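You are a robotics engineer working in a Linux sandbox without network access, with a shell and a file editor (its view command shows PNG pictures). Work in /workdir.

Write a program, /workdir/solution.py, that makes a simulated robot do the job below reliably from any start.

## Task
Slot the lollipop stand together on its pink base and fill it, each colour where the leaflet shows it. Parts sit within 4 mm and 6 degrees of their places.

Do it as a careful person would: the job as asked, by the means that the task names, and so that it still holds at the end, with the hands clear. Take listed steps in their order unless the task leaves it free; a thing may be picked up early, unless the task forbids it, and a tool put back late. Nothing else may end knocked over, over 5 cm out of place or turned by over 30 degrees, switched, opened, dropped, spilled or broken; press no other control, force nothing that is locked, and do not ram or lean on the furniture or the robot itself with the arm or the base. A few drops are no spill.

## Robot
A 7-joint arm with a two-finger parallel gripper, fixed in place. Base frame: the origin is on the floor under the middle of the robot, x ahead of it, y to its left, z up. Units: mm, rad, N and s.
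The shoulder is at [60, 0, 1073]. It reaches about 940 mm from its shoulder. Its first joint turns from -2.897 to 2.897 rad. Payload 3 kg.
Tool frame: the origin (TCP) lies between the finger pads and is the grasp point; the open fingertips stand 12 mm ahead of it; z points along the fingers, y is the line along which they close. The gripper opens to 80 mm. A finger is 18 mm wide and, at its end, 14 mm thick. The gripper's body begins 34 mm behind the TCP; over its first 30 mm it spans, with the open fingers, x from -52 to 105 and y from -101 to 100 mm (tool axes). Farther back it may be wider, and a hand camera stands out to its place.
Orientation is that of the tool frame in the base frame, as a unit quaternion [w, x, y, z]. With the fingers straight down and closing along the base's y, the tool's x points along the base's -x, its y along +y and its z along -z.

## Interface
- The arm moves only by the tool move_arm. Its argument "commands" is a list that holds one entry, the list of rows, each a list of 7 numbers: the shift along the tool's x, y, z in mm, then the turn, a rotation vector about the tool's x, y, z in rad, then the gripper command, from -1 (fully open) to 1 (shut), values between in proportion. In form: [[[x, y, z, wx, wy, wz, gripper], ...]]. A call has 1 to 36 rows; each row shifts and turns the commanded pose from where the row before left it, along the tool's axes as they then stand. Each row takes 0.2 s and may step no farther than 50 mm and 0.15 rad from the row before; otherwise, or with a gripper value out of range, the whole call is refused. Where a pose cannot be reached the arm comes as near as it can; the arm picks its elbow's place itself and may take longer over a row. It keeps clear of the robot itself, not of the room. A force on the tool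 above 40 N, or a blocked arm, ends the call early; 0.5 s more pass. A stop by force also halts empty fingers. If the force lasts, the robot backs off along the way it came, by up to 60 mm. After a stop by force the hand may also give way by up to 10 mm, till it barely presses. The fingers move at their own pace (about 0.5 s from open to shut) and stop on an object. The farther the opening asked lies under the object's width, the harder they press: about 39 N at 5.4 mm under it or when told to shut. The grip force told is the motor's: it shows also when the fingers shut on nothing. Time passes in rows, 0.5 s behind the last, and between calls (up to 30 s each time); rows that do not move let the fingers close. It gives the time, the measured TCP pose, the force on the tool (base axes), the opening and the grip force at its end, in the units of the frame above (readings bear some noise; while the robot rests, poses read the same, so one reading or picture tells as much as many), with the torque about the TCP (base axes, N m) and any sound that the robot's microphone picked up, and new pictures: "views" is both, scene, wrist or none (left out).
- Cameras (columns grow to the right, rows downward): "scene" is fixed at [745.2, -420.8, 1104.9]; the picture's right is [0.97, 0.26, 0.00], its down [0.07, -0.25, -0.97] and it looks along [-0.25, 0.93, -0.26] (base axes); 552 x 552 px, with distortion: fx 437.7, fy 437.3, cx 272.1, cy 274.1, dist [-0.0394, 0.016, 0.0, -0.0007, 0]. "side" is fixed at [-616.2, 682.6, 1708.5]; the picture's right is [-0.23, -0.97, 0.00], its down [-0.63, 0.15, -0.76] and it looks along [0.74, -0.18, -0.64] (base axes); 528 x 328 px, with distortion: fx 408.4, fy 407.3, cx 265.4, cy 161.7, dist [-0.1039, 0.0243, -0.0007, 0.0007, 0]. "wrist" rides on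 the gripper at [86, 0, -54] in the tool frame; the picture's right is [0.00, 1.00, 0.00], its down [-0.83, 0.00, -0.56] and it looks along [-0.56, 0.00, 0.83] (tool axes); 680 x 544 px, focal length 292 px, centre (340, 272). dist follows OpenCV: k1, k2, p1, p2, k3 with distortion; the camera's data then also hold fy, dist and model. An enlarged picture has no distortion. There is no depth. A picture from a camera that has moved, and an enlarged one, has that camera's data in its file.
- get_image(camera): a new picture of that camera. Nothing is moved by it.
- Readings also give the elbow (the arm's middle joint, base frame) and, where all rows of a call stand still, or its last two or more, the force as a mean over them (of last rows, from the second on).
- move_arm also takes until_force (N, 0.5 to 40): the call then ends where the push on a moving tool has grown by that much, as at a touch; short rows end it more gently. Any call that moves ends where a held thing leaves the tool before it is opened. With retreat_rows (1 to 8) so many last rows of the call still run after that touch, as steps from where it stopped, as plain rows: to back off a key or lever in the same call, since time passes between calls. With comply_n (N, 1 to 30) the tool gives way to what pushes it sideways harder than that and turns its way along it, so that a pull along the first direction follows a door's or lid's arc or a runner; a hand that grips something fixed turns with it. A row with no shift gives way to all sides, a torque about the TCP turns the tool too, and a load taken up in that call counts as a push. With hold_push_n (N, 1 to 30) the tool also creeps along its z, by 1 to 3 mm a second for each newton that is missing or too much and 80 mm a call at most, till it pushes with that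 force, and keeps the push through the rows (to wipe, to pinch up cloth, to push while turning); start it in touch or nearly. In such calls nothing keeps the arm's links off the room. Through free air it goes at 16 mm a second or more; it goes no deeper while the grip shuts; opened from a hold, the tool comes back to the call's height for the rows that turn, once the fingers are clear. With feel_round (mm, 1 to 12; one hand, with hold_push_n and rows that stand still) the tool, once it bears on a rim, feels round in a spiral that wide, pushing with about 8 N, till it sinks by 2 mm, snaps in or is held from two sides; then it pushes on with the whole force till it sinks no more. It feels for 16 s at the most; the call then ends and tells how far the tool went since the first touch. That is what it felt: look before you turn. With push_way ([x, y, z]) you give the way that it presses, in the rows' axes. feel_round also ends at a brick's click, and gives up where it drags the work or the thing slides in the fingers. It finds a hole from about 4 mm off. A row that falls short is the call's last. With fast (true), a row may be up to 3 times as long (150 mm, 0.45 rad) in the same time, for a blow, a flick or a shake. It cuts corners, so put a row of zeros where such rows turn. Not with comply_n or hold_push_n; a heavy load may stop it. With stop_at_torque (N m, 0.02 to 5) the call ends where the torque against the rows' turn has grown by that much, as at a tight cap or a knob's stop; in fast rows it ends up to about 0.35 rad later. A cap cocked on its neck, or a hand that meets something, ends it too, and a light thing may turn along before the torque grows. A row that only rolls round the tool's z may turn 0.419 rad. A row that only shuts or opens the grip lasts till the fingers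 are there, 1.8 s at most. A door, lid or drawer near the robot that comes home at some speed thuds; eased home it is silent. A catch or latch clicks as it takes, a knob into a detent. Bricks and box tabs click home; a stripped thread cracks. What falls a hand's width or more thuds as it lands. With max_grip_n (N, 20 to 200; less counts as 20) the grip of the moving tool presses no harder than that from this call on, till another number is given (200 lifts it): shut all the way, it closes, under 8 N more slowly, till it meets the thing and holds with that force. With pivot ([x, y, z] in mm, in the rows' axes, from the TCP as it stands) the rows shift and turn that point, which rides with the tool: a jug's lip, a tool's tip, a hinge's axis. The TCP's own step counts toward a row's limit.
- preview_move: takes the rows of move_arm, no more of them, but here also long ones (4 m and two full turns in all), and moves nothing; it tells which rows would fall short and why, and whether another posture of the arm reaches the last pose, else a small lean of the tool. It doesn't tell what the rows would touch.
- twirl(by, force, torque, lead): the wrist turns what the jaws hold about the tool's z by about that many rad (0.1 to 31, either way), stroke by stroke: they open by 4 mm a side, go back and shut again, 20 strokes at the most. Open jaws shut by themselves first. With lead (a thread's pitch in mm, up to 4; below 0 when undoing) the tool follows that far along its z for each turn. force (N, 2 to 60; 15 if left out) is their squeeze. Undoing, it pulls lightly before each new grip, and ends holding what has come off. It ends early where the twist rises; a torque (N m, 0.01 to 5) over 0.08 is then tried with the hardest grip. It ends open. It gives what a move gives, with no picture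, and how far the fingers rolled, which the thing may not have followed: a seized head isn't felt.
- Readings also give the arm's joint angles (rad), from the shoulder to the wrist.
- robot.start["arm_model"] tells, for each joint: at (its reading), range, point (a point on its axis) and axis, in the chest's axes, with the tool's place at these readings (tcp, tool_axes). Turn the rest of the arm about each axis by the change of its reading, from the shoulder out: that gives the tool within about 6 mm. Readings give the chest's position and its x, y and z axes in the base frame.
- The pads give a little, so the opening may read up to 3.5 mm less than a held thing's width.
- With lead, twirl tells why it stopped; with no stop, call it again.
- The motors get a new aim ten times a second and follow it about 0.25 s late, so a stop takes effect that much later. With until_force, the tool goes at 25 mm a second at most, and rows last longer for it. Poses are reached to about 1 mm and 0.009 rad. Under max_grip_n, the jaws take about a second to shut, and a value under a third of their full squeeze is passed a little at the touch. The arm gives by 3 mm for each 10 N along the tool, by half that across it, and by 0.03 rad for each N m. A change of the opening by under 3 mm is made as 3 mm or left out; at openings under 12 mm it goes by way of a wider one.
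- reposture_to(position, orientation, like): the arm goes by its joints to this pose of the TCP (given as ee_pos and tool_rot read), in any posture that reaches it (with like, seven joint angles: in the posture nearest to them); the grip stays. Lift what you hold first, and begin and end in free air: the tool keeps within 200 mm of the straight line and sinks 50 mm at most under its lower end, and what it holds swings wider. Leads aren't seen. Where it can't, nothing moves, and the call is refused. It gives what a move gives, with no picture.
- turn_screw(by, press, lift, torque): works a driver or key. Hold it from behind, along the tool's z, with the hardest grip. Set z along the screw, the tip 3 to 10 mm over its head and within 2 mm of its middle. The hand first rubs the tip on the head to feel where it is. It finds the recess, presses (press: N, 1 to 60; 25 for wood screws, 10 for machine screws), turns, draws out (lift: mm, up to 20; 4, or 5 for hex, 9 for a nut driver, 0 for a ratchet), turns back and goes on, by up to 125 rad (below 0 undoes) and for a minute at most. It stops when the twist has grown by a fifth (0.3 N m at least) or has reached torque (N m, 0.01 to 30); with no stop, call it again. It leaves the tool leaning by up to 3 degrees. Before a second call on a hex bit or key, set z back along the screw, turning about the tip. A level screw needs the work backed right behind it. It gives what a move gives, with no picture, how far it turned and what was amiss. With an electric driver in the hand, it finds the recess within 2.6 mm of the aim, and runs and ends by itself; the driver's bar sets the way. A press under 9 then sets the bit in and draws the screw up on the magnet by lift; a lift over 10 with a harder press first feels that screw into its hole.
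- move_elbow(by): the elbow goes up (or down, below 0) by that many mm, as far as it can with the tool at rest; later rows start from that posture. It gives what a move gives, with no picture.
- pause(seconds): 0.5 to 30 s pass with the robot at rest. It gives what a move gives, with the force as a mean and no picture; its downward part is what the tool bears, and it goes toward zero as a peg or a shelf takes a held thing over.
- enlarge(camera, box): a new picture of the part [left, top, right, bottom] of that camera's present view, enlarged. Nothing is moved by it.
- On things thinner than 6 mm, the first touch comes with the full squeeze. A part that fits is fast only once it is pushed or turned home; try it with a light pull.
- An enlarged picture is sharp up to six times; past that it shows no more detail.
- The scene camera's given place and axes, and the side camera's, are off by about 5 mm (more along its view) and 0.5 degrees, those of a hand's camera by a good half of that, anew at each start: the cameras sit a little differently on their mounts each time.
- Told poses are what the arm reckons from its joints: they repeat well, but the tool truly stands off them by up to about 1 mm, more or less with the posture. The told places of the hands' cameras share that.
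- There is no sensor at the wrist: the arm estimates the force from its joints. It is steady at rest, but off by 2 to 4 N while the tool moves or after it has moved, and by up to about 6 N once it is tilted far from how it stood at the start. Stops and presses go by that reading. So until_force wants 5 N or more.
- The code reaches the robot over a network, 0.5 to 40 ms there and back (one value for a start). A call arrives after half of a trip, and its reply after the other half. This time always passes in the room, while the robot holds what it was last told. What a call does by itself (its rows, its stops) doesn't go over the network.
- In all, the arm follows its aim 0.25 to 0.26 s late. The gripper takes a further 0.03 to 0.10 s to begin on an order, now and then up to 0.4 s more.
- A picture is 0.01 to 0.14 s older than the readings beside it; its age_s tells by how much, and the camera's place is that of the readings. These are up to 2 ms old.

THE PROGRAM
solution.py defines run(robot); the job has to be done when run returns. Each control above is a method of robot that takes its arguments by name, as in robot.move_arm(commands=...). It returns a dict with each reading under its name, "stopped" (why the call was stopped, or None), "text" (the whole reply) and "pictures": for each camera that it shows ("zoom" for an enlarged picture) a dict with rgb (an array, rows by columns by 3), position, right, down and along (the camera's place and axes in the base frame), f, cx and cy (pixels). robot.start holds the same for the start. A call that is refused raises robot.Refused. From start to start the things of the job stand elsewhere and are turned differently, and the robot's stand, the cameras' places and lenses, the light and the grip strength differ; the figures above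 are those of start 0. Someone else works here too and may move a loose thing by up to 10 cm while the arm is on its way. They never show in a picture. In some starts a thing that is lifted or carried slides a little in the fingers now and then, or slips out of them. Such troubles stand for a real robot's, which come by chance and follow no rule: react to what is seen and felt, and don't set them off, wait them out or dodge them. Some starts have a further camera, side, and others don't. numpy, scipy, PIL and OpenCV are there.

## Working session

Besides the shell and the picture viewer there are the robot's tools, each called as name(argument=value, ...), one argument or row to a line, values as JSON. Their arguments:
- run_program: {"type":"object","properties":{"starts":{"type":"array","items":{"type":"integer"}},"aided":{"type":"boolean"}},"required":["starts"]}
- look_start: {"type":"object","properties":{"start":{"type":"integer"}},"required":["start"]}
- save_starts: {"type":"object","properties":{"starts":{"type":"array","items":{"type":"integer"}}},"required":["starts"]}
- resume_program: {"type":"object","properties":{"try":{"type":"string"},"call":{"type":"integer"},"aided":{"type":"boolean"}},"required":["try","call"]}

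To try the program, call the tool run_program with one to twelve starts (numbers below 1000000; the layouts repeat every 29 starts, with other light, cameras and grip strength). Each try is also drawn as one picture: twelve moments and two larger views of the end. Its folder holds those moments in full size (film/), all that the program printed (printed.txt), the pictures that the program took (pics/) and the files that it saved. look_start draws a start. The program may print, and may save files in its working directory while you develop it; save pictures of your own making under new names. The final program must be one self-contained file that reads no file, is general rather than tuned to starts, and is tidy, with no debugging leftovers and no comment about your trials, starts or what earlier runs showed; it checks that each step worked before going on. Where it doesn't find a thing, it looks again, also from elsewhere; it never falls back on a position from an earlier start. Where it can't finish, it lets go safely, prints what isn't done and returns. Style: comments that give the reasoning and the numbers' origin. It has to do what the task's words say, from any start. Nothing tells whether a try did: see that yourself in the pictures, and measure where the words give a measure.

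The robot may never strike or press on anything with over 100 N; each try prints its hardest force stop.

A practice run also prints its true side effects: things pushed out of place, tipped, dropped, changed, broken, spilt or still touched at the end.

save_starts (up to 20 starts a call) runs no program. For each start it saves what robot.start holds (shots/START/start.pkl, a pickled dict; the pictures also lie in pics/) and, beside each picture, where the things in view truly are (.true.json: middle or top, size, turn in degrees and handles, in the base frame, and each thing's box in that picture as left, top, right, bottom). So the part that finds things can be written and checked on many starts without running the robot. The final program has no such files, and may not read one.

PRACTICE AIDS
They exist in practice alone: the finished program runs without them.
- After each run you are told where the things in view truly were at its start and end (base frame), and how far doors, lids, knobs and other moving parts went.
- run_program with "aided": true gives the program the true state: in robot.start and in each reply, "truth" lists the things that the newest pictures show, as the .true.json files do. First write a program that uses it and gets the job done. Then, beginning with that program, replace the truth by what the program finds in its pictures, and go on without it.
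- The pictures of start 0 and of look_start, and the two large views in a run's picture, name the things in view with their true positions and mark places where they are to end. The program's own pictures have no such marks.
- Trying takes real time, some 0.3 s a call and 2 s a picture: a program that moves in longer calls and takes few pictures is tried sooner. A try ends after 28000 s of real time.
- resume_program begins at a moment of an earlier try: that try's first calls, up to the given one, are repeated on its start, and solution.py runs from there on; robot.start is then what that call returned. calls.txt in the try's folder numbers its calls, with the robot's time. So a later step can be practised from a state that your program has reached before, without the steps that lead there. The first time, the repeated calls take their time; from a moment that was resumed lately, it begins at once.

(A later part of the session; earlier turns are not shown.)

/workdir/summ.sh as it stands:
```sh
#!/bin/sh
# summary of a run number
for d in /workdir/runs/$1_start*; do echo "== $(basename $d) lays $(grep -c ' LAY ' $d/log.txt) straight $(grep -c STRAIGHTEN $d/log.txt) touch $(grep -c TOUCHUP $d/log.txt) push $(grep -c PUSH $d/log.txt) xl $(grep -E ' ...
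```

run_program(
  starts=[104,86,116,56,44,77,53,70,69,79,82,80],
  aided=true,
)

```text
start 104: the program ran to its end; ended at 955 s after 630 calls; force stops 0; side effects: none; picture: runs/034_start104/film.png
truly, at the start (base frame, mm): stand base middle [485.0, 461.0, 752.0], turned -43.0 degrees; stepped side middle [297.0, 739.0, 833.0], turned -69.0 degrees; stepped side middle [366.0, 680.0, 833.0], turned 111.0 degrees; drilled rail middle [152.0, 553.0, 751.0], turned -58.0 degrees; drilled rail middle [439.0, 277.0, 751.0], turned 133.0 degrees; header card middle [270.0, 687.0, 792.0], turned -69.0 degrees; red lollipop middle [600.0, 76.0, 748.0], turned 48.0 degrees; yellow lollipop middle [734.0, 288.0, 748.0], turned 118.0 degrees; green lollipop middle [571.0, 176.0, 748.0], turned -130.0 degrees; green lollipop middle [831.0, 211.0, 748.0], turned 10.0 degrees; red lollipop middle [760.0, 157.0, 748.0], turned 13.0 degrees; yellow lollipop middle [663.0, 360.0, 748.0], turned 89.0 degrees
truly, at the end (base frame, mm): stand base middle [485.0, 461.0, 752.0], turned -43.0 degrees; stepped side middle [418.0, 524.0, 837.0], turned 47.0 degrees; stepped side middle [553.0, 399.0, 837.0], turned 47.0 degrees; drilled rail middle [490.0, 466.0, 841.0], turned -43.0 degrees; drilled rail middle [457.0, 431.0, 796.0], turned 137.0 degrees; header card middle [518.0, 497.0, 934.0], turned 137.0 degrees; red lollipop middle [492.0, 469.0, 881.0], turned 96.0 degrees; yellow lollipop middle [532.0, 431.0, 881.0], turned 178.0 degrees; green lollipop middle [500.0, 395.0, 836.0], turned 168.0 degrees; green lollipop middle [450.0, 507.0, 881.0], turned 111.0 degrees; red lollipop middle [418.0, 471.0, 836.0], turned 103.0 degrees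; yellow lollipop middle [459.0, 434.0, 836.0], turned -59.0 degrees; drilled block middle [643.0, 219.0, 754.0], turned -45.0 degrees; leaflet middle [846.0, 474.0, 873.0], turned -52.0 degrees
Trying again: the green lollipop had to be pushed into the open
Trying again: the rail has slipped out
Trying again: the rail has slipped out
Trying again: the yellow lollipop has slipped out
t 954.5 calls 630 pics 192 cpu 138

start 86: the program ran to its end; ended at 877 s after 573 calls; force stops 0; side effects: none; picture: runs/034_start86/film.png
truly, at the start (base frame, mm): stand base middle [524.0, 568.0, 752.0], turned -137.0 degrees; stepped side middle [323.0, 743.0, 833.0], turned -22.0 degrees; stepped side middle [414.0, 754.0, 833.0], turned 158.0 degrees; drilled rail middle [223.0, 633.0, 751.0], turned 126.0 degrees; drilled rail middle [352.0, 371.0, 751.0], turned -45.0 degrees; header card middle [344.0, 687.0, 792.0], turned -22.0 degrees; red lollipop middle [666.0, 141.0, 748.0], turned 109.0 degrees; yellow lollipop middle [545.0, 399.0, 748.0], turned -62.0 degrees; green lollipop middle [537.0, 280.0, 748.0], turned 4.0 degrees; green lollipop middle [772.0, 235.0, 748.0], turned -39.0 degrees; red lollipop middle [498.0, 259.0, 748.0], turned -65.0 degrees; yellow lollipop middle [555.0, 236.0, 748.0], turned -61.0 degrees; drilled block middle [643.0, 290.0, 754.0], turned -45.0 degrees
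truly, at the end (base frame, mm): stand base middle [524.0, 568.0, 752.0], turned -137.0 degrees; stepped side middle [457.0, 505.0, 837.0], turned 133.0 degrees; stepped side middle [590.0, 632.0, 837.0], turned 133.0 degrees; drilled rail middle [519.0, 574.0, 841.0], turned 43.0 degrees; drilled rail middle [552.0, 539.0, 796.0], turned -137.0 degrees; header card middle [491.0, 604.0, 934.0], turned -137.0 degrees; red lollipop middle [516.0, 575.0, 881.0], turned -134.0 degrees; yellow lollipop middle [550.0, 542.0, 836.0], turned 179.0 degrees; green lollipop middle [477.0, 539.0, 881.0], turned -150.0 degrees; green lollipop middle [591.0, 580.0, 836.0], turned -171.0 degrees; red lollipop middle [510.0, 503.0, 836.0], turned -167.0 degrees; yellow lollipop middle [559.0, 615.0, 881.0], turned 130.0 degrees; leaflet middle [863.0, 406.0, 873.0], turned -36.0 degrees; drilled block middle [643.0, 290.0, 754.0], turned -45.0 degrees
Trying again: the side has slid in the fingers
Trying again: the side has slid in the fingers
Trying again: the green lollipop is not where it was
Trying again: the red lollipop is not where it was
t 877.0 calls 573 pics 175 cpu 111

start 116: the program ran to its end; ended at 705 s after 500 calls; force stops 0; side effects: none; picture: runs/034_start116/film.png
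truly, at the start (base frame, mm): stand base middle [501.0, 665.0, 752.0], turned -142.0 degrees; stepped side middle [229.0, 790.0, 833.0], turned -31.0 degrees; stepped side middle [320.0, 787.0, 833.0], turned 149.0 degrees; drilled rail middle [182.0, 617.0, 751.0], turned -21.0 degrees; drilled rail middle [372.0, 390.0, 751.0], turned 115.0 degrees; header card middle [240.0, 732.0, 792.0], turned -31.0 degrees; red lollipop middle [503.0, 303.0, 748.0], turned -5.0 degrees; yellow lollipop middle [704.0, 412.0, 748.0], turned -129.0 degrees; green lollipop middle [438.0, 458.0, 748.0], turned -178.0 degrees; green lollipop middle [580.0, 201.0, 748.0], turned -98.0 degrees; red lollipop middle [597.0, 572.0, 748.0], turned 46.0 degrees; yellow lollipop middle [527.0, 427.0, 748.0], turned 100.0 degrees; drilled block middle [608.0, 325.0, 754.0], turned -45.0 degrees
truly, at the end (base frame, mm): stand base middle [501.0, 665.0, 752.0], turned -142.0 degrees; stepped side middle [428.0, 608.0, 837.0], turned 129.0 degrees; stepped side middle [572.0, 723.0, 837.0], turned 129.0 degrees; drilled rail middle [497.0, 671.0, 841.0], turned -142.0 degrees; drilled rail middle [527.0, 633.0, 796.0], turned 38.0 degrees; header card middle [470.0, 703.0, 934.0], turned 39.0 degrees; red lollipop middle [494.0, 673.0, 881.0], turned -173.0 degrees; yellow lollipop middle [525.0, 636.0, 836.0], turned -180.0 degrees; green lollipop middle [451.0, 639.0, 881.0], turned 174.0 degrees; green lollipop middle [568.0, 670.0, 836.0], turned -178.0 degrees; red lollipop middle [481.0, 600.0, 836.0], turned 174.0 degrees; yellow lollipop middle [543.0, 704.0, 881.0], turned -149.0 degrees; drilled block middle [608.0, 325.0, 754.0], turned -45.0 degrees; leaflet middle [874.0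, 514.0, 873.0], turned -51.0 degrees
t 704.5 calls 500 pics 167 cpu 93

start 56: the program ran to its end; ended at 832 s after 585 calls; force stops 0; side effects: none; picture: runs/034_start56/film.png
truly, at the start (base frame, mm): stand base middle [528.0, 554.0, 752.0], turned -128.0 degrees; stepped side middle [294.0, 715.0, 833.0], turned -43.0 degrees; stepped side middle [383.0, 692.0, 833.0], turned 137.0 degrees; drilled rail middle [226.0, 511.0, 751.0], turned 147.0 degrees; drilled rail middle [461.0, 289.0, 751.0], turned 132.0 degrees; header card middle [293.0, 656.0, 792.0], turned -43.0 degrees; red lollipop middle [584.0, 167.0, 749.0], turned 109.0 degrees; yellow lollipop middle [659.0, 393.0, 748.0], turned 149.0 degrees; green lollipop middle [627.0, 451.0, 748.0], turned -176.0 degrees; green lollipop middle [812.0, 147.0, 748.0], turned -140.0 degrees; red lollipop middle [561.0, 400.0, 748.0], turned 136.0 degrees; yellow lollipop middle [662.0, 158.0, 748.0], turned -170.0 degrees; panel holder middle [323.0, 688.0, 753.0], turned -43.0 degrees
truly, at the end (base frame, mm): stand base middle [528.0, 554.0, 752.0], turned -128.0 degrees; stepped side middle [472.0, 482.0, 837.0], turned 142.0 degrees; stepped side middle [584.0, 628.0, 837.0], turned 142.0 degrees; drilled rail middle [561.0, 530.0, 796.0], turned -128.0 degrees; drilled rail middle [523.0, 559.0, 841.0], turned 52.0 degrees; header card middle [490.0, 585.0, 934.0], turned -128.0 degrees; red lollipop middle [525.0, 489.0, 836.0], turned -60.0 degrees; yellow lollipop middle [559.0, 533.0, 836.0], turned -169.0 degrees; green lollipop middle [486.0, 517.0, 881.0], turned -168.0 degrees; green lollipop middle [592.0, 576.0, 836.0], turned -174.0 degrees;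 red lollipop middle [520.0, 561.0, 881.0], turned -128.0 degrees; yellow lollipop middle [555.0, 607.0, 881.0], turned -9.0 degrees; drilled block middle [679.0, 255.0, 754.0], turned -45.0 degrees
Trying again: the rail has slid in the fingers
Trying again: the green lollipop is not where it was
Trying again: the green lollipop is not where it was
t 832.4 calls 585 pics 187 cpu 101

start 44: the program ran to its end; ended at 907 s after 587 calls; force stops 0; side effects: none; picture: runs/034_start44/film.png
truly, at the start (base frame, mm): stand base middle [551.0, 403.0, 752.0], turned -47.0 degrees; stepped side middle [372.0, 684.0, 833.0], turned -38.0 degrees; stepped side middle [462.0, 669.0, 833.0], turned 142.0 degrees; drilled rail middle [249.0, 564.0, 751.0], turned -38.0 degrees; drilled rail middle [406.0, 328.0, 751.0], turned -43.0 degrees; header card middle [376.0, 625.0, 792.0], turned -38.0 degrees; red lollipop middle [624.0, 481.0, 748.0], turned 75.0 degrees; yellow lollipop middle [553.0, 195.0, 748.0], turned -143.0 degrees; green lollipop middle [901.0, 223.0, 748.0], turned 12.0 degrees; green lollipop middle [633.0, 135.0, 748.0], turned -56.0 degrees; red lollipop middle [791.0, 346.0, 748.0], turned 84.0 degrees; yellow lollipop middle [704.0, 78.0, 748.0], turned 88.0 degrees; drilled block middle [714.0, 219.0, 754.0], turned -45.0 degrees
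truly, at the end (base frame, mm): stand base middle [551.0, 403.0, 752.0], turned -47.0 degrees; stepped side middle [489.0, 470.0, 837.0], turned 43.0 degrees; stepped side middle [615.0, 336.0, 837.0], turned 43.0 degrees; drilled rail middle [556.0, 408.0, 841.0], turned 133.0 degrees; drilled rail middle [522.0, 375.0, 796.0], turned 133.0 degrees; header card middle [587.0, 436.0, 934.0], turned 133.0 degrees; red lollipop middle [559.0, 410.0, 881.0], turned 146.0 degrees; yellow lollipop middle [597.0, 369.0, 881.0], turned 112.0 degrees; green lollipop middle [562.0, 337.0, 836.0], turned 180.0 degrees; green lollipop middle [520.0, 451.0, 881.0], turned 110.0 degrees; red lollipop middle [486.0, 418.0, 836.0], turned 100.0 degrees; yellow lollipop middle [525.0, 376.0, 836.0], turned 112.0 degrees; drilled block middle [714.0, 219.0, 754.0], turned -45.0 degrees
Trying again: the side has slid in the fingers
t 907.3 calls 587 pics 180 cpu 115

start 77: the program ran to its end; ended at 2399 s after 1493 calls; force stops 0; side effects: lolly green on the floor; picture: runs/034_start77/film.png
truly, at the start (base frame, mm): stand base middle [434.0, 452.0, 752.0], turned -47.0 degrees; stepped side middle [257.0, 745.0, 833.0], turned -62.0 degrees; stepped side middle [333.0, 695.0, 833.0], turned 118.0 degrees; drilled rail middle [180.0, 573.0, 751.0], turned 114.0 degrees; drilled rail middle [388.0, 316.0, 751.0], turned 137.0 degrees; header card middle [236.0, 689.0, 792.0], turned -62.0 degrees; red lollipop middle [519.0, 131.0, 748.0], turned 33.0 degrees; yellow lollipop middle [750.0, 110.0, 748.0], turned -45.0 degrees; green lollipop middle [326.0, 291.0, 748.0], turned -144.0 degrees; green lollipop middle [717.0, 375.0, 748.0],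 turned -74.0 degrees; red lollipop middle [518.0, 338.0, 749.0], turned 153.0 degrees; yellow lollipop middle [545.0, 188.0, 748.0], turned -156.0 degrees; drilled block middle [608.0, 255.0, 754.0], turned -45.0 degrees
truly, at the end (base frame, mm): stand base middle [434.0, 453.0, 752.0], turned -47.0 degrees; stepped side middle [372.0, 520.0, 837.0], turned 43.0 degrees; stepped side middle [497.0, 386.0, 837.0], turned 43.0 degrees; drilled rail middle [440.0, 457.0, 841.0], turned 133.0 degrees; drilled rail middle [404.0, 425.0, 796.0], turned -47.0 degrees; header card middle [470.0, 486.0, 934.0], turned -47.0 degrees; red lollipop middle [441.0, 460.0, 881.0], turned 144.0 degrees; yellow lollipop middle [479.0, 419.0, 881.0], turned 144.0 degrees; green lollipop middle [850.0, -451.0, 9.0], turned -58.0 degrees; green lollipop middle [404.0, 500.0, 881.0], turned -21.0 degrees; red lollipop middle [369.0, 468.0, 836.0], turned -72.0 degrees; yellow lollipop middle [407.0, 427.0, 836.0], turned 148.0 degrees; leaflet middle [807.0, 549.0, 873.0], turned -38.0 degrees; drilled block middle [609.0, 253.0, 754.0], turned -45.0 degrees
Trying again: the green lollipop has slipped out
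Trying again: the green lollipop has slipped out
Trying again: no green lollipop is to be seen
Trying again: no green lollipop is to be seen
Trying again: no green lollipop is to be seen
Trying again: no green lollipop is to be seen
Trying again: no green lollipop is to be seen
Trying again: no green lollipop is to be seen
Trying again: no green lollipop is to be seen
Trying again: no green lollipop is to be seen
Trying again: no green lollipop is to be seen
Trying again: no green lollipop is to be seen
Trying again: no green lollipop is to be seen
Not finished: the same step keeps failing.
The green lollipop in the front rail is not in place.
t 2398.9 calls 1493 pics 392 cpu 137

start 53: the program ran to its end; ended at 1004 s after 669 calls; force stops 0; side effects: none; picture: runs/034_start53/film.png
truly, at the start (base frame, mm): stand base middle [485.0, 342.0, 752.0], turned -47.0 degrees; stepped side middle [235.0, 619.0, 833.0], turned -46.0 degrees; stepped side middle [322.0, 591.0, 833.0], turned 134.0 degrees; drilled rail middle [159.0, 472.0, 751.0], turned -79.0 degrees; drilled rail middle [393.0, 254.0, 751.0], turned -51.0 degrees; header card middle [231.0, 560.0, 792.0], turned -46.0 degrees; red lollipop middle [505.0, 85.0, 748.0], turned -67.0 degrees; yellow lollipop middle [518.0, 121.0, 748.0], turned 125.0 degrees; green lollipop middle [726.0, 1.0, 748.0], turned -168.0 degrees; green lollipop middle [690.0, 311.0, 748.0], turned 58.0 degrees; red lollipop middle [570.0, 56.0, 748.0], turned 75.0 degrees; yellow lollipop middle [401.0, 121.0, 745.0], turned 92.0 degrees; drilled block middle [643.0, 149.0, 754.0], turned -45.0 degrees
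truly, at the end (base frame, mm): stand base middle [485.0, 342.0, 752.0], turned -47.0 degrees; stepped side middle [424.0, 410.0, 837.0], turned 43.0 degrees; stepped side middle [548.0, 275.0, 837.0], turned 43.0 degrees; drilled rail middle [490.0, 347.0, 841.0], turned 133.0 degrees; drilled rail middle [456.0, 314.0, 796.0], turned 133.0 degrees; header card middle [521.0, 375.0, 934.0], turned 133.0 degrees; red lollipop middle [492.0, 351.0, 881.0], turned 147.0 degrees; yellow lollipop middle [459.0, 316.0, 836.0], turned 81.0 degrees; green lollipop middle [495.0, 276.0, 836.0], turned 178.0 degrees; green lollipop middle [449.0, 390.0, 881.0], turned 84.0 degrees; red lollipop middle [420.0, 357.0, 836.0], turned 80.0 degrees; yellow lollipop middle [533.0, 306.0, 881.0], turned 139.0 degrees; drilled block middle [643.0, 149.0, 754.0], turned -45.0 degrees; leaflet middle [824.0, 450.0, 873.0], turned -32.0 degrees
Trying again: there is no clear way
Trying again: there is no clear way
Trying again: the green lollipop is not where it was
Trying again: the green lollipop is not where it was
The yellow lollipop in the back rail may lean too far.
The red lollipop in the back rail may lean too far.
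t 1004.3 calls 669 pics 198 cpu 95

start 70: the program ran to its end; ended at 809 s after 568 calls; force stops 0; side effects: none; picture: runs/034_start70/film.png
truly, at the start (base frame, mm): stand base middle [561.0, 348.0, 752.0], turned -44.0 degrees; stepped side middle [346.0, 618.0, 833.0], turned -18.0 degrees; stepped side middle [435.0, 635.0, 833.0], turned 162.0 degrees; drilled rail middle [302.0, 446.0, 751.0], turned -64.0 degrees; drilled rail middle [593.0, 69.0, 751.0], turned 137.0 degrees; header card middle [370.0, 564.0, 792.0], turned -18.0 degrees; red lollipop middle [730.0, 229.0, 748.0], turned -152.0 degrees; yellow lollipop middle [850.0, -6.0, 748.0], turned -69.0 degrees; green lollipop middle [612.0, 150.0, 748.0], turned 12.0 degrees; green lollipop middle [807.0, 239.0, 748.0], turned 40.0 degrees; red lollipop middle [517.0, 194.0, 748.0], turned 64.0 degrees; yellow lollipop middle [900.0, 134.0, 748.0], turned -64.0 degrees; panel holder middle [384.0, 606.0, 753.0], turned -18.0 degrees
truly, at the end (base frame, mm): stand base middle [561.0, 348.0, 752.0], turned -44.0 degrees; stepped side middle [495.0, 412.0, 837.0], turned 46.0 degrees; stepped side middle [628.0, 284.0, 837.0], turned 46.0 degrees; drilled rail middle [533.0, 317.0, 796.0], turned 136.0 degrees; drilled rail middle [566.0, 353.0, 841.0], turned 136.0 degrees; header card middle [594.0, 383.0, 934.0], turned 136.0 degrees; red lollipop middle [568.0, 355.0, 881.0], turned 109.0 degrees; yellow lollipop middle [609.0, 316.0, 881.0], turned 143.0 degrees; green lollipop middle [574.0, 282.0, 836.0], turned -171.0 degrees; green lollipop middle [527.0, 394.0, 881.0], turned 159.0 degrees; red lollipop middle [495.0, 358.0, 836.0], turned 92.0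 degrees; yellow lollipop middle [534.0, 320.0, 836.0], turned 136.0 degrees; drilled block middle [710.0, 145.0, 754.0], turned -45.0 degrees
Trying again: something is in the way to the green lollipop
Trying again: the yellow lollipop is not where it was
Trying again: the yellow lollipop is not where it was
t 808.5 calls 568 pics 177 cpu 86

start 69: the program ran to its end; ended at 939 s after 608 calls; force stops 0; side effects: none; picture: runs/034_start69/film.png
truly, at the start (base frame, mm): stand base middle [452.0, 467.0, 752.0], turned -45.0 degrees; stepped side middle [210.0, 729.0, 833.0], turned -15.0 degrees; stepped side middle [298.0, 751.0, 833.0], turned 165.0 degrees; drilled rail middle [70.0, 654.0, 751.0], turned 147.0 degrees; drilled rail middle [304.0, 406.0, 751.0], turned -45.0 degrees; header card middle [237.0, 676.0, 792.0], turned -15.0 degrees; red lollipop middle [572.0, 110.0, 748.0], turned 150.0 degrees; yellow lollipop middle [397.0, 202.0, 745.0], turned 147.0 degrees; green lollipop middle [516.0, 611.0, 748.0], turned 152.0 degrees; green lollipop middle [756.0, 192.0, 748.0], turned 74.0 degrees; red lollipop middle [716.0, 326.0, 748.0], turned -136.0 degrees; yellow lollipop middle [638.0, 422.0, 748.0], turned 81.0 degrees
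truly, at the end (base frame, mm): stand base middle [452.0, 467.0, 752.0], turned -45.0 degrees; stepped side middle [388.0, 532.0, 837.0], turned 45.0 degrees; stepped side middle [518.0, 402.0, 837.0], turned 45.0 degrees; drilled rail middle [458.0, 472.0, 841.0], turned 135.0 degrees; drilled rail middle [424.0, 438.0, 796.0], turned -45.0 degrees; header card middle [487.0, 501.0, 934.0], turned -45.0 degrees; red lollipop middle [386.0, 480.0, 836.0], turned 111.0 degrees; yellow lollipop middle [500.0, 435.0, 881.0], turned 174.0 degrees; green lollipop middle [421.0, 513.0, 881.0], turned 111.0 degrees; green lollipop middle [465.0, 401.0, 836.0], turned -167.0 degrees; red lollipop middle [461.0, 474.0, 881.0], turned 121.0 degrees; yellow lollipop middle [426.0, 440.0, 836.0], turned 121.0 degrees; drilled block middle [608.0, 255.0, 754.0], turned -45.0 degrees
Trying again: the side has slid in the fingers
Trying again: the yellow lollipop has slipped out
t 938.5 calls 608 pics 179 cpu 121

start 79: the program ran to its end; ended at 1040 s after 676 calls; force stops 0; side effects: none; picture: runs/034_start79/film.png
truly, at the start (base frame, mm): stand base middle [518.0, 457.0, 752.0], turned -31.0 degrees; stepped side middle [324.0, 719.0, 833.0], turned -63.0 degrees; stepped side middle [400.0, 669.0, 833.0], turned 117.0 degrees; drilled rail middle [220.0, 510.0, 751.0], turned -51.0 degrees; drilled rail middle [466.0, 285.0, 751.0], turned -52.0 degrees; header card middle [304.0, 664.0, 792.0], turned -63.0 degrees; red lollipop middle [746.0, 398.0, 748.0], turned 66.0 degrees; yellow lollipop middle [832.0, 305.0, 748.0], turned 31.0 degrees; green lollipop middle [755.0, 311.0, 748.0], turned 37.0 degrees; green lollipop middle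 [623.0, 182.0, 748.0], turned 32.0 degrees; red lollipop middle [699.0, 100.0, 748.0], turned 114.0 degrees; yellow lollipop middle [539.0, 130.0, 745.0], turned 120.0 degrees; drilled block middle [679.0, 255.0, 754.0], turned -45.0 degrees
truly, at the end (base frame, mm): stand base middle [518.0, 457.0, 752.0], turned -31.0 degrees; stepped side middle [439.0, 504.0, 837.0], turned 59.0 degrees; stepped side middle [597.0, 411.0, 837.0], turned 59.0 degrees; drilled rail middle [522.0, 463.0, 841.0], turned -31.0 degrees; drilled rail middle [497.0, 422.0, 796.0], turned 149.0 degrees; header card middle [542.0, 499.0, 934.0], turned 149.0 degrees; red lollipop middle [523.0, 466.0, 881.0], turned 154.0 degrees; yellow lollipop middle [499.0, 424.0, 836.0], turned 143.0 degrees; green lollipop middle [547.0, 396.0, 836.0], turned 143.0 degrees; green lollipop middle [476.0, 494.0, 881.0], turned 145.0 degrees; red lollipop middle [450.0, 453.0, 836.0], turned -171.0 degrees; yellow lollipop middle [571.0, 438.0, 881.0], turned 166.0 degrees; drilled block middle [679.0, 255.0, 754.0], turned -45.0 degrees; leaflet middle [848.0, 549.0, 873.0], turned -55.0 degrees
Trying again: the green lollipop is not where it was
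Trying again: the yellow lollipop is not where it was
Trying again: the yellow lollipop in the front rail does not sit right
Trying again: the yellow lollipop is not where it was
Trying again: the yellow lollipop is not where it was
Trying again: the yellow lollipop is not where it was
t 1039.5 calls 676 pics 198 cpu 120

start 82: the program ran to its end; ended at 850 s after 579 calls; force stops 0; side effects: none; picture: runs/034_start82/film.png
truly, at the start (base frame, mm): stand base middle [485.0, 342.0, 752.0], turned -47.0 degrees; stepped side middle [235.0, 619.0, 833.0], turned -46.0 degrees; stepped side middle [322.0, 591.0, 833.0], turned 134.0 degrees; drilled rail middle [159.0, 472.0, 751.0], turned -79.0 degrees; drilled rail middle [393.0, 254.0, 751.0], turned -51.0 degrees; header card middle [231.0, 560.0, 792.0], turned -46.0 degrees; red lollipop middle [505.0, 85.0, 748.0], turned -67.0 degrees; yellow lollipop middle [518.0, 121.0, 748.0], turned 125.0 degrees; green lollipop middle [726.0, 1.0, 748.0], turned -168.0 degrees; green lollipop middle [690.0, 311.0, 748.0], turned 58.0 degrees; red lollipop middle [570.0, 56.0, 748.0], turned 75.0 degrees; yellow lollipop middle [401.0, 121.0, 745.0], turned 92.0 degrees; drilled block middle [643.0, 149.0, 754.0], turned -45.0 degrees
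truly, at the end (base frame, mm): stand base middle [485.0, 342.0, 752.0], turned -47.0 degrees; stepped side middle [423.0, 410.0, 837.0], turned 43.0 degrees; stepped side middle [548.0, 275.0, 837.0], turned 42.0 degrees; drilled rail middle [490.0, 347.0, 841.0], turned 133.0 degrees; drilled rail middle [455.0, 314.0, 796.0], turned 133.0 degrees; header card middle [520.0, 375.0, 934.0], turned 133.0 degrees; red lollipop middle [492.0, 349.0, 881.0], turned 113.0 degrees; yellow lollipop middle [457.0, 316.0, 836.0], turned 78.0 degrees; green lollipop middle [496.0, 275.0, 836.0], turned 178.0 degrees; green lollipop middle [454.0, 390.0, 881.0], turned 88.0 degrees; red lollipop middle [418.0, 357.0, 836.0], turned 65.0 degrees; yellow lollipop middle [530.0, 309.0, 881.0], turned 140.0 degrees; drilled block middle [643.0, 149.0, 754.0], turned -45.0 degrees; leaflet middle [824.0, 450.0, 873.0], turned -32.0 degrees
Trying again: the green lollipop is not where it was
Trying again: the green lollipop is not where it was
t 850.2 calls 579 pics 170 cpu 83

start 80: the program ran to its end; ended at 1009 s after 652 calls; force stops 0; side effects: none; picture: runs/034_start80/film.png
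truly, at the start (base frame, mm): stand base middle [471.0, 387.0, 752.0], turned -43.0 degrees; stepped side middle [292.0, 638.0, 833.0], turned -49.0 degrees; stepped side middle [378.0, 607.0, 833.0], turned 131.0 degrees; drilled rail middle [176.0, 516.0, 751.0], turned 119.0 degrees; drilled rail middle [339.0, 276.0, 751.0], turned 147.0 degrees; header card middle [286.0, 579.0, 792.0], turned -49.0 degrees; red lollipop middle [735.0, 87.0, 748.0], turned -30.0 degrees; yellow lollipop middle [611.0, 52.0, 748.0], turned 91.0 degrees; green lollipop middle [478.0, 163.0, 748.0], turned -28.0 degrees; green lollipop middle [701.0, 129.0, 748.0], turned -33.0 degrees; red lollipop middle [740.0, 193.0, 749.0], turned 135.0 degrees; yellow lollipop middle [663.0, 286.0, 748.0], turned -122.0 degrees; panel holder middle [319.0, 608.0, 753.0], turned -49.0 degrees
truly, at the end (base frame, mm): stand base middle [471.0, 387.0, 752.0], turned -43.0 degrees; stepped side middle [404.0, 450.0, 837.0], turned 47.0 degrees; stepped side middle [539.0, 325.0, 837.0], turned 47.0 degrees; drilled rail middle [443.0, 357.0, 796.0], turned 137.0 degrees; drilled rail middle [475.0, 392.0, 841.0], turned 137.0 degrees; header card middle [504.0, 423.0, 934.0], turned 137.0 degrees; red lollipop middle [477.0, 395.0, 881.0], turned 122.0 degrees; yellow lollipop middle [445.0, 359.0, 836.0], turned 111.0 degrees; green lollipop middle [434.0, 435.0, 881.0], turned 114.0 degrees; green lollipop middle [486.0, 321.0, 836.0], turned -108.0 degrees; red lollipop middle [405.0, 397.0, 836.0], turned 74.0 degrees; yellow lollipop middle [518.0, 357.0, 881.0], turned 132.0 degrees; drilled block middle [608.0, 184.0, 754.0], turned -45.0 degrees; leaflet middle [852.0, 386.0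, 873.0], turned -54.0 degrees
Trying again: the green lollipop had to be pushed into the open
Trying again: the red lollipop is not where it was
Trying again: the rail has slipped out
Trying again: the yellow lollipop is not where it was
Trying again: the green lollipop is not where it was
The green lollipop in the back rail may lean too far.
t 1009.3 calls 652 pics 190 cpu 135
```

```bash
cd /workdir && ./summ.sh 034; grep -nE "TAKE|PRINT|LAY|SEAT|RELEASE|laid" runs/034_start77/log.txt | head -60
```

```text
== 034_start104 lays 4 straight 1 touch 1 push 1 xl 0 surveys 5  [ste 0, ste 0, dri 0, dri 0, hea 0, red 5, yel 5, gre 5, gre 5, red 5, yel 5,]
== 034_start116 lays 2 straight 1 touch 2 push 0 xl 1 surveys 1  [ste 0, ste 0, dri 0, dri 0, hea 0, red 5, yel 5, gre 5, gre 5, red 4, yel 5,]
== 034_start44 lays 4 straight 1 touch 1 push 1 xl 0 surveys 2  [ste 0, ste 0, dri 0, dri 0, hea 0, red 5, yel 5, gre 5, gre 5, red 5, yel 5,]
== 034_start53 lays 2 straight 1 touch 13 push 0 xl 0 surveys 5  [ste 0, ste 0, dri 0, dri 0, hea 0, red 6, yel 5, gre 5, gre 5, red 4, yel 7,]
== 034_start56 lays 3 straight 0 touch 4 push 0 xl 0 surveys 4  [ste 0, ste 0, dri 0, dri 0, hea 0, red 5, yel 5, gre 5, gre 5, red 5, yel 5,]
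== 034_start69 lays 4 straight 2 touch 0 push 0 xl 0 surveys 3  [ste 0, ste 0, dri 0, dri 0, hea 0, red 5, yel 5, gre 5, gre 5, red 5, yel 4,]
== 034_start70 lays 2 straight 0 touch 4 push 0 xl 0 surveys 4  [ste 0, ste 0, dri 0, dri 0, hea 0, red 5, yel 5, gre 5, gre 5, red 5, yel 5,]
== 034_start77 lays 2 straight 0 touch 0 push 0 xl 0 surveys 85  [ste 0, ste 0, dri 0, dri 0, hea 0, red 5, yel 5, gre 5, red 5, yel 5,]
== 034_start79 lays 4 straight 1 touch 5 push 0 xl 0 surveys 7  [ste 0, ste 0, dri 0, dri 0, hea 0, red 5, yel 5, gre 5, gre 5, red 5, yel 5,]
== 034_start80 lays 4 straight 1 touch 7 push 1 xl 0 surveys 7  [ste 0, ste 0, dri 0, dri 0, hea 0, red 5, yel 4, gre 7, gre 5, red 5, yel 5,]
== 034_start82 lays 1 straight 0 touch 4 push 0 xl 0 surveys 4  [ste 0, ste 0, dri 0, dri 0, hea 0, red 5, yel 5, gre 5, gre 5, red 3, yel 5,]
== 034_start86 lays 0 straight 0 touch 3 push 0 xl 0 surveys 7  [ste 0, ste 0, dri 0, dri 0, hea 0, red 5, yel 5, gre 5, gre 5, red 5, yel 5,]
3:   30 c24  LAY red lollipop
4:   30 c24  TAKE red lollipop [504.4 308.6 754.4] cost 6.0 gap 33 rise 60 z [ 0.7 -1.9 -9.8] cpu 38
14:   84 c42  RELEASE [-1.2 -0.9  1.3]
15:   89 c45  laid True
16:   89 c45  LAY yellow lollipop
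17:   89 c45  TAKE yellow lollipop [530.7 216.2 754.1] cost 4.0 gap 40 rise 50 z [ 0.7  2.  -9.8] cpu 43
26:  128 c64  RELEASE [-0.2 -1.5 -0.4]
27:  133 c67  laid True
28:  133 c67  TAKE side [256.3 744.4 746.8] cost 0.9 gap 47 rise 60 z [  0.   0. -10.] cpu 49
32:  154 c81  SEAT left side
42:  170 c93  RELEASE [-0.6 -1.5  1.5]
45:  174 c97  TAKE side [332.1 694.4 746.5] cost 1.0 gap 47 rise 60 z [  0.   0. -10.] cpu 50
49:  188 c107 SEAT right side
59:  205 c119 RELEASE [-1.7 -1.1 -0.3]
62:  210 c123 TAKE rail [387.4 315.8 740.2] cost 0.6 gap 44 rise 45 z [  0.   0. -10.] cpu 52
66:  229 c136 SEAT front rail
76:  252 c151 RELEASE [-1.8 -0.2  0.7]
79:  257 c155 TAKE rail [179.3 572.1 740.5] cost 2.1 gap 44 rise 45 z [  0.   0. -10.] cpu 53
83:  272 c167 SEAT back rail
93:  286 c177 RELEASE [-1.  -0.3  0.5]
96:  291 c181 TAKE card [235.8 687.6 747.1] cost 0.7 gap 17 rise 55 z [ -0.  -0. -10.] cpu 55
100:  307 c193 SEAT header card
110:  323 c203 RELEASE [-1.4 -1.1  0.5]
113:  327 c207 TAKE green lollipop [305.7 315.3 753.9] cost 1.3 gap 40 rise 50 z [ 3.6 -4.6 -8.1] cpu 57
119:  342 c220 SEAT green lollipop in the back rail
121:  347 c222 PRINT Trying again: the green lollipop has slipped out
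142:  489 c307 TAKE green lollipop [686.8 365.3 754. ] cost 2.1 gap 40 rise 50 z [ 4.3  1.4 -8.9] cpu 64
148:  508 c321 SEAT green lollipop in the back rail
150:  514 c323 PRINT Trying again: the green lollipop has slipped out
169:  672 c414 TAKE green lollipop [665.7 414.2 754. ] cost 2.0 gap 40 rise 50 z [ 0.6  7.  -7.1] cpu 78
175:  696 c429 SEAT green lollipop in the back rail
185:  723 c452 RELEASE [ 0.3 -1.7 -0.7]
188:  728 c456 TAKE red lollipop [537.1 105.5 753.7] cost 1.0 gap 40 rise 50 z [-3.4  4.8 -8.1] cpu 80
194:  747 c471 SEAT red lollipop in the back rail
204:  767 c490 RELEASE [ 0.  -1.2  0.2]
207:  772 c494 TAKE yellow lollipop [727.9  87.6 754.1] cost 0.9 gap 40 rise 50 z [ 4.   4.3 -8.1] cpu 83
213:  792 c509 SEAT yellow lollipop in the back rail
223:  814 c528 RELEASE [-0.5 -1.  -0.4]
226:  819 c532 TAKE red lollipop [617.6  48.7 752.9] cost 1.1 gap 40 rise 50 z [ 5.4 -2.4 -8.1] cpu 86
232:  839 c549 SEAT red lollipop in the front rail
243:  870 c570 RELEASE [ 0.1 -2.5 -1.7]
246:  875 c574 TAKE yellow lollipop [796.2  63.8 753.3] cost 1.2 gap 40 rise 50 z [ 5.3  2.6 -8.1] cpu 93
252:  913 c593 SEAT yellow lollipop in the front rail
262:  940 c614 RELEASE [ 0.6 -0.5 -0.5]
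265:  945 c618 PRINT Trying again: no green lollipop is to be seen
280: 1094 c708 PRINT Trying again: no green lollipop is to be seen
295: 1239 c794 PRINT Trying again: no green lollipop is to be seen
310: 1385 c882 PRINT Trying again: no green lollipop is to be seen
325: 1530 c969 PRINT Trying again: no green lollipop is to be seen
340: 1675 c1057 PRINT Trying again: no green lollipop is to be seen
355: 1822 c1145 PRINT Trying again: no green lollipop is to be seen
370: 1965 c1231 PRINT Trying again: no green lollipop is to be seen
385: 2109 c1318 PRINT Trying again: no green lollipop is to be seen
400: 2255 c1406 PRINT Trying again: no green lollipop is to be seen
415: 2399 c1493 PRINT Trying again: no green lollipop is to be seen
416: 2399 c1493 PRINT Not finished: the same step keeps failing.
417: 2399 c1493 PRINT The green lollipop in the front rail is not in place.
419: 2399 c1493 PRINT t 2398.9 calls 1493 pics 392 cpu 137
```

```bash
cd /workdir && grep -E "TOUCHUP|TOUCHED|SEAT .* lolli|PRINT Try" runs/034_start{53,80,79,70,56,82,86}/log.txt | sed 's/runs.034_start//;s/.log.txt//;s/lollipop in the//' | cut -c1-110; cat dev/t_lean.py
```

```text
53:  359 c234 SEAT yellow  back rail
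53:  400 c269 SEAT red  back rail
53:  451 c309 SEAT green  back rail
53:  516 c354 SEAT green  front rail
53:  538 c376 TOUCHUP green  front rail [-3.4  6.2] (6,)
53:  566 c395 TOUCHED [1.  5.5] (5,)
53:  591 c412 SEAT yellow  front rail
53:  626 c438 PRINT Trying again: there is no clear way
53:  724 c495 SEAT red  front rail
53:  724 c495 PRINT Trying again: there is no clear way
53:  777 c531 SEAT red  front rail
53:  841 c573 TOUCHUP yellow  back rail [5.6 3.7] (5,)
53:  841 c573 TOUCHED [5.6 3.7] (5,)
53:  841 c573 TOUCHUP yellow  back rail [5.6 3.7] (5,)
53:  841 c573 TOUCHED [5.6 3.7] (5,)
53:  841 c573 TOUCHUP yellow  back rail [5.6 3.7] (5,)
53:  841 c573 TOUCHED [5.6 3.7] (5,)
53:  841 c573 TOUCHUP yellow  back rail [5.6 3.7] (5,)
53:  841 c573 TOUCHED [5.6 3.7] (5,)
53:  841 c573 TOUCHUP red  back rail [-5.8  7. ] (7,)
53:  841 c573 TOUCHED [-5.8  7. ] (7,)
53:  841 c573 TOUCHUP red  back rail [-5.8  7. ] (7,)
53:  841 c573 TOUCHED [-5.8  7. ] (7,)
53:  841 c573 TOUCHUP red  back rail [-5.8  7. ] (7,)
53:  841 c573 TOUCHED [-5.8  7. ] (7,)
53:  841 c573 TOUCHUP red  back rail [-5.8  7. ] (7,)
53:  841 c573 TOUCHED [-5.8  7. ] (7,)
53:  841 c573 TOUCHUP green  back rail [6.2 6. ] (7,)
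53:  889 c602 TOUCHED [6.3 7.9] (5,)
53:  889 c602 TOUCHUP green  back rail [6.3 7.9] (5,)
53:  902 c610 PRINT Trying again: the green lollipop is not where it was
53:  923 c621 TOUCHUP green  front rail [6.4 7.3] (7,)
53:  942 c630 PRINT Trying again: the green lollipop is not where it was
53:  960 c642 TOUCHUP green  front rail [5.8 6. ] (7,)
53:  984 c656 TOUCHED [-1.   7.6] (5,)
80:   88 c41  PRINT Trying again: the green lollipop had to be pushed into the open
80:  172 c83  PRINT Trying again: the red lollipop is not where it was
80:  375 c207 PRINT Trying again: the rail has slipped out
80:  536 c313 SEAT yellow  back rail
80:  585 c354 SEAT red  back rail
80:  637 c393 SEAT green  back rail
80:  693 c437 SEAT green  front rail
80:  742 c476 SEAT yellow  front rail
80:  778 c502 TOUCHUP green  front rail [-2.7  5.8] (5,)
80:  797 c516 TOUCHED [-0.8  5.4] (5,)
80:  814 c530 SEAT red  front rail
80:  879 c570 TOUCHUP yellow  back rail [6. 6.] (7,)
80:  894 c579 PRINT Trying again: the yellow lollipop is not where it was
80:  923 c596 TOUCHUP yellow  back rail [5.5 6.1] (7,)
80:  946 c612 TOUCHED [0.2 5.2] (5,)
80:  946 c612 TOUCHUP green  back rail [-5.6  6.1] (7,)
80:  960 c623 PRINT Trying again: the green lollipop is not where it was
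80:  987 c639 TOUCHUP green  back rail [-5.9  4.1] (7,)
80:  987 c639 TOUCHED [-5.9  4.1] (7,)
80:  987 c639 TOUCHUP green  back rail [-5.9  4.1] (7,)
80:  987 c639 TOUCHED [-5.9  4.1] (7,)
80:  987 c639 TOUCHUP green  back rail [-5.9  4.1] (7,)
80:  987 c639 TOUCHED [-5.9  4.1] (7,)
79:   69 c31  PRINT Trying again: the green lollipop is not where it was
79:  479 c289 SEAT yellow  back rail
79:  526 c328 SEAT red  back rail
79:  576 c367 SEAT green  back rail
79:  629 c407 SEAT green  front rail
79:  673 c441 PRINT Trying again: the yellow lollipop is not where it was
79:  711 c466 SEAT red  front rail
79:  741 c492 TOUCHUP green  back rail [-2.6  5.2] (5,)
79:  767 c510 TOUCHED [0.7 7.2] (5,)
79:  784 c521 PRINT Trying again: the yellow  front rail does not sit right
79:  806 c533 TOUCHUP yellow  back rail [5.3 5.4] (7,)
79:  825 c541 PRINT Trying again: the yellow lollipop is not where it was
79:  853 c557 TOUCHUP yellow  back rail [4.8 5. ] (7,)
79:  870 c565 PRINT Trying again: the yellow lollipop is not where it was
79:  888 c577 TOUCHUP yellow  back rail [6.5 5.2] (7,)
79:  908 c586 PRINT Trying again: the yellow lollipop is not where it was
79:  924 c597 TOUCHUP yellow  back rail [5.9 5.2] (7,)
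79:  972 c627 TOUCHED [1.1 9.8] (5,)
79:  989 c639 SEAT yellow  front rail
70:  338 c222 SEAT yellow  back rail
70:  383 c260 SEAT red  back rail
70:  435 c299 PRINT Trying again: something is in the way to the green lollipop
70:  475 c324 SEAT green  back rail
70:  526 c367 SEAT green  front rail
70:  570 c404 SEAT yellow  front rail
70:  619 c444 SEAT red  front rail
70:  667 c479 TOUCHUP yellow  back rail [-5.  6.] (6,)
70:  681 c487 PRINT Trying again: the yellow lollipop is not where it was
70:  710 c504 TOUCHUP yellow  back rail [-4.9  4.8] (6,)
70:  722 c511 PRINT Trying again: the yellow lollipop is not where it was
70:  749 c527 TOUCHUP yellow  back rail [-5.7  6.1] (6,)
70:  772 c541 TOUCHED [1.7 6.9] (5,)
70:  772 c541 TOUCHUP green  back rail [3.6 5.4] (5,)
70:  789 c556 TOUCHED [-0.9  5.5] (5,)
56:  282 c178 PRINT Trying again: the rail has slid in the fingers
56:  448 c288 SEAT yellow  back rail
56:  495 c324 SEAT red  back rail
56:  541 c360 SEAT green  back rail
56:  581 c393 SEAT green  front rail
56:  621 c429 SEAT yellow  front rail
56:  666 c467 SEAT red  front rail
56:  707 c500 TOUCHUP green  back rail [4.8 6.1] (6,)
56:  722 c508 PRINT Trying again: the green lollipop is not where it was
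56:  742 c523 TOUCHUP green  back rail [4.8 6. ] (6,)
56:  756 c530 PRINT Trying again: the green lollipop is not where it was
56:  776 c544 TOUCHUP green  back rail [4.8 5.9] (6,)
56:  800 c560 TOUCHED [-1.2  6.4] (5,)
56:  800 c560 TOUCHUP green  front rail [2.8 6.6] (5,)
56:  813 c572 TOUCHED [-0.4  5.6] (5,)
82:  326 c210 SEAT yellow  back rail
82:  372 c249 SEAT red  back rail
82:  432 c295 SEAT green  back rail
82:  499 c344 SEAT green  front rail
82:  544 c382 SEAT yellow  front rail
82:  577 c408 TOUCHUP green  front rail [-2.7  5.1] (7,)
82:  601 c425 TOUCHED [1.5 6.2] (5,)
82:  626 c441 SEAT red  front rail
82:  695 c482 TOUCHUP green  back rail [6.2 6. ] (7,)
82:  713 c492 PRINT Trying again: the green lollipop is not where it was
82:  749 c515 TOUCHUP green  back rail [6.6 5.6] (7,)
82:  766 c526 PRINT Trying again: the green lollipop is not where it was
82:  798 c545 TOUCHUP green  back rail [6.2 5.3] (7,)
82:  817 c559 TOUCHED [-0.5  5.8] (5,)
86:   89 c40  PRINT Trying again: the side has slid in the fingers
86:  196 c103 PRINT Trying again: the side has slid in the fingers
86:  401 c237 SEAT yellow  back rail
86:  452 c276 SEAT red  back rail
86:  499 c311 SEAT green  back rail
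86:  552 c350 SEAT green  front rail
86:  582 c374 TOUCHUP green  back rail [2.7 7.2] (5,)
86:  600 c385 PRINT Trying again: the green lollipop is not where it was
86:  636 c411 SEAT yellow  front rail
86:  688 c452 SEAT red  front rail
86:  748 c494 TOUCHUP red  back rail [3.4 6.1] (6,)
86:  762 c501 PRINT Trying again: the red lollipop is not where it was
86:  827 c541 TOUCHUP red  back rail [3.4 6. ] (6,)
86:  858 c560 TOUCHED [-2.1  4.3] (5,)
import sys,os,re;sys.path.insert(0,'/workdir')
from tools import *
np.set_printoptions(precision=1,suppress=True,linewidth=200)
M=load();from sol_mod import *
R={'rel':{},'end':{}}
for d in sorted(sum([glob.glob(f'/workdir/runs/{r}*') for r in sys.argv[1:]],[])):
    s=os.path.basename(d);N=len(glob.glob(d+'/v*.pkl'));log=open(d+'/log.txt').read()
    cases=[('rel',[int(n)]) for n in re.findall(r'RELEASE.*\n.*stand v \[(\d+)\].*\n.*fit (?:red|gre|yel)',log)]
    if 'Not finished' not in log: cases.append(('end',[N-2,N-1,N]))
    for kind,ns in cases:
        j,v,D=job_from(M,s,ns[-1]);V=[logged(M,s,n)[0] for n in ns];j.stand.fit(V,j.scene)
        tr=sum([logged(M,s,n)[2]['truth'] for n in ns],[])
        ps=[p for p in j.stand.places[5:] if p.thing]
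        if kind=='rel': ps=[min(ps,key=lambda p:norm(p.thing.pose[:3,3]-(D['tool']@shift(64*Z))[:3,3]))] if ps else []
        for p in ps:
            ok=j.stand.sits(p,V,j.scene);t=min((t for t in tr if 'lolli' in t['name']),key=lambda t:norm(t['centre']-carry(p.thing.pose,-31.8*Z)))
            l=np.abs(j.stand.lean(p));R[kind].setdefault(t['tilt'],[]).append(round(l.min(),1) if ok else -1)
for k in R:
    for t in sorted(R[k]):
        a=np.sort(R[k][t]);print(k,t,len(a),a if len(a)<22 else (np.percentile(a,[10,50,75,90]),a[-10:],(a<0).sum()))
```

```bash
cd /workdir && grep -n "leaning = " /tmp/src_032/i_job.py; for s in 70 56 82 79; do grep -B4 "is not where it was" runs/034_start$s/log.txt | grep -vE "^--|stand v" | cut -c1-170 | tail -10; done
```

```text
317:            leaning = (self.base.pose @ turn(-4 * DEG * X))[:3, 2]
  667 c479 TOUCHUP yellow lollipop in the back rail [-5.  6.] (6,)
  677 c484     fit yellow 1 v [158] sup 0.90 col 0.79 n 30 d [-0.7 -0.9 -1.5] [-0.1 -0.1  0.1] err [-0.8 -0.3  0.7] 6
  679 c486     fit yellow 1 v [159] sup 0.00 col 0.00 n 0 d [0. 0. 0.] [ 0. -0. -0.] err [-0.8 -0.3  0.7] 6
  679 c486     fit yellow 1 v [159] sup 0.00 col 0.00 n 0 d [0. 0. 0.] [ 0. -0. -0.] err [-0.8 -0.3  0.7] 6
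  681 c487 PRINT Trying again: the yellow lollipop is not where it was
  710 c504 found 15 missing [] cpu 80
  710 c504 TOUCHUP yellow lollipop in the back rail [-4.9  4.8] (6,)
  721 c510     fit yellow 1 v [163] sup 0.59 col 0.66 n 40 d [ 1.   0.4 -1.1] [-0.2  0.1 -0.1] err [ 0.  -0.3 -0.4] 6
  721 c510     fit yellow 1 v [163] sup 0.79 col 0.96 n 40 d [  0.1   0.  -12.7] [-1.8  0.1  0. ] err [ -0.8  -0.3 -12.1] 6
  722 c511 PRINT Trying again: the yellow lollipop is not where it was
  707 c500     fit red lo 1 v [166, 167, 168] sup 0.84 col 0.95 n 114 d [ 0.3 -0.  -1.2] [ 0.1 -0.5  0. ] err [ 0.1  0.9 -0.5] 5
  707 c500 TOUCHUP green lollipop in the back rail [4.8 6.1] (6,)
  722 c507     fit green  1 v [169] sup 0.00 col 0.00 n 0 d [0. 0. 0.] [ 0. -0.  0.] err [-0.6  1.2  0.6] 6
  722 c507     fit green  1 v [169] sup 0.00 col 0.00 n 0 d [0. 0. 0.] [ 0. -0.  0.] err [-0.6  1.2  0.6] 6
  722 c508 PRINT Trying again: the green lollipop is not where it was
  742 c523 found 15 missing [] cpu 94
  742 c523 TOUCHUP green lollipop in the back rail [4.8 6. ] (6,)
  755 c529     fit green  1 v [173] sup 0.00 col 0.00 n 0 d [0. 0. 0.] [-0. -0.  0.] err [-0.4  1.2  1.2] 6
  755 c529     fit green  1 v [173] sup 0.00 col 0.00 n 0 d [0. 0. 0.] [-0. -0.  0.] err [-0.4  1.2  1.2] 6
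  756 c530 PRINT Trying again: the green lollipop is not where it was
  707 c487    repost [-8.8  0.3  8.8  0.  -1.   0.   0.7] [  5.7   0.3   2.   23.6  -0.2   5.4 -31. ]
  709 c489     fit green  1 v [154] sup 1.00 col 0.97 n 29 d [-0.2 -0.3 -1.5] [ 0.1  0.2 -0. ] err [ 0.2 -0.7  0.8] 7
  711 c491     fit green  1 v [155] sup 0.00 col 0.00 n 0 d [0. 0. 0.] [-0. -0. -0.] err [ 0.2 -0.7  0.8] 7
  711 c491     fit green  1 v [155] sup 0.00 col 0.00 n 0 d [0. 0. 0.] [-0. -0. -0.] err [ 0.2 -0.7  0.8] 7
  713 c492 PRINT Trying again: the green lollipop is not where it was
  761 c521    repost [-7.9 -0.1  7.9 -0.  -0.6  0.   0.4] [ 14.1   0.4  -6.3  23.6   0.4   5.4 -31.4]
  762 c523     fit green  1 v [159] sup 1.00 col 0.96 n 29 d [-0.6 -0.  -0.7] [ 0.  0. -0.] err [-0.4 -0.8 -0.3] 7
  765 c525     fit green  1 v [160] sup 0.00 col 0.00 n 0 d [0. 0. 0.] [-0.  0. -0.] err [-0.4 -0.8 -0.3] 7
  765 c525     fit green  1 v [160] sup 0.00 col 0.00 n 0 d [0. 0. 0.] [-0.  0. -0.] err [-0.4 -0.8 -0.3] 7
  766 c526 PRINT Trying again: the green lollipop is not where it was
  853 c557 found 15 missing [] cpu 106
  853 c557 TOUCHUP yellow lollipop in the back rail [4.8 5. ] (7,)
  869 c564     fit yellow 1 v [165] sup 0.55 col 0.92 n 40 d [-0.1 -1.6 -0.1] [ 0.1 -0.  -0.1] err [ 0.2 -2.1  1.3] 7
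  869 c564     fit yellow 1 v [165] sup 0.93 col 1.00 n 40 d [  0.1  -0.6 -13.7] [ 0.3  1.7 -0. ] err [  0.8  -1.2 -12.4] 7
  870 c565 PRINT Trying again: the yellow lollipop is not where it was
  903 c583     fit yellow 1 v [169] sup 0.47 col 1.00 n 40 d [ 2.   3.5 -1. ] [-0.3  0.3  0.2] err [  2.7   2.  -13. ] 7
  903 c583     fit yellow 1 v [169] sup 0.77 col 0.82 n 40 d [ 1.7  2.6 -2.1] [-2.7  2.   0.3] err [  2.6   1.6 -14.2] 7
  906 c585     fit yellow 1 v [170] sup 0.32 col 0.83 n 40 d [-3.  -3.4  1.1] [ 0.4 -0.4 -0.2] err [ -0.5  -1.9 -13.1] 7
  906 c585     fit yellow 1 v [170] sup 0.77 col 0.93 n 40 d [-1.6 -2.4  7.2] [ 2.5 -2.3 -0.2] err [ 0.6 -1.3 -6.9] 7
  908 c586 PRINT Trying again: the yellow lollipop is not where it was
```

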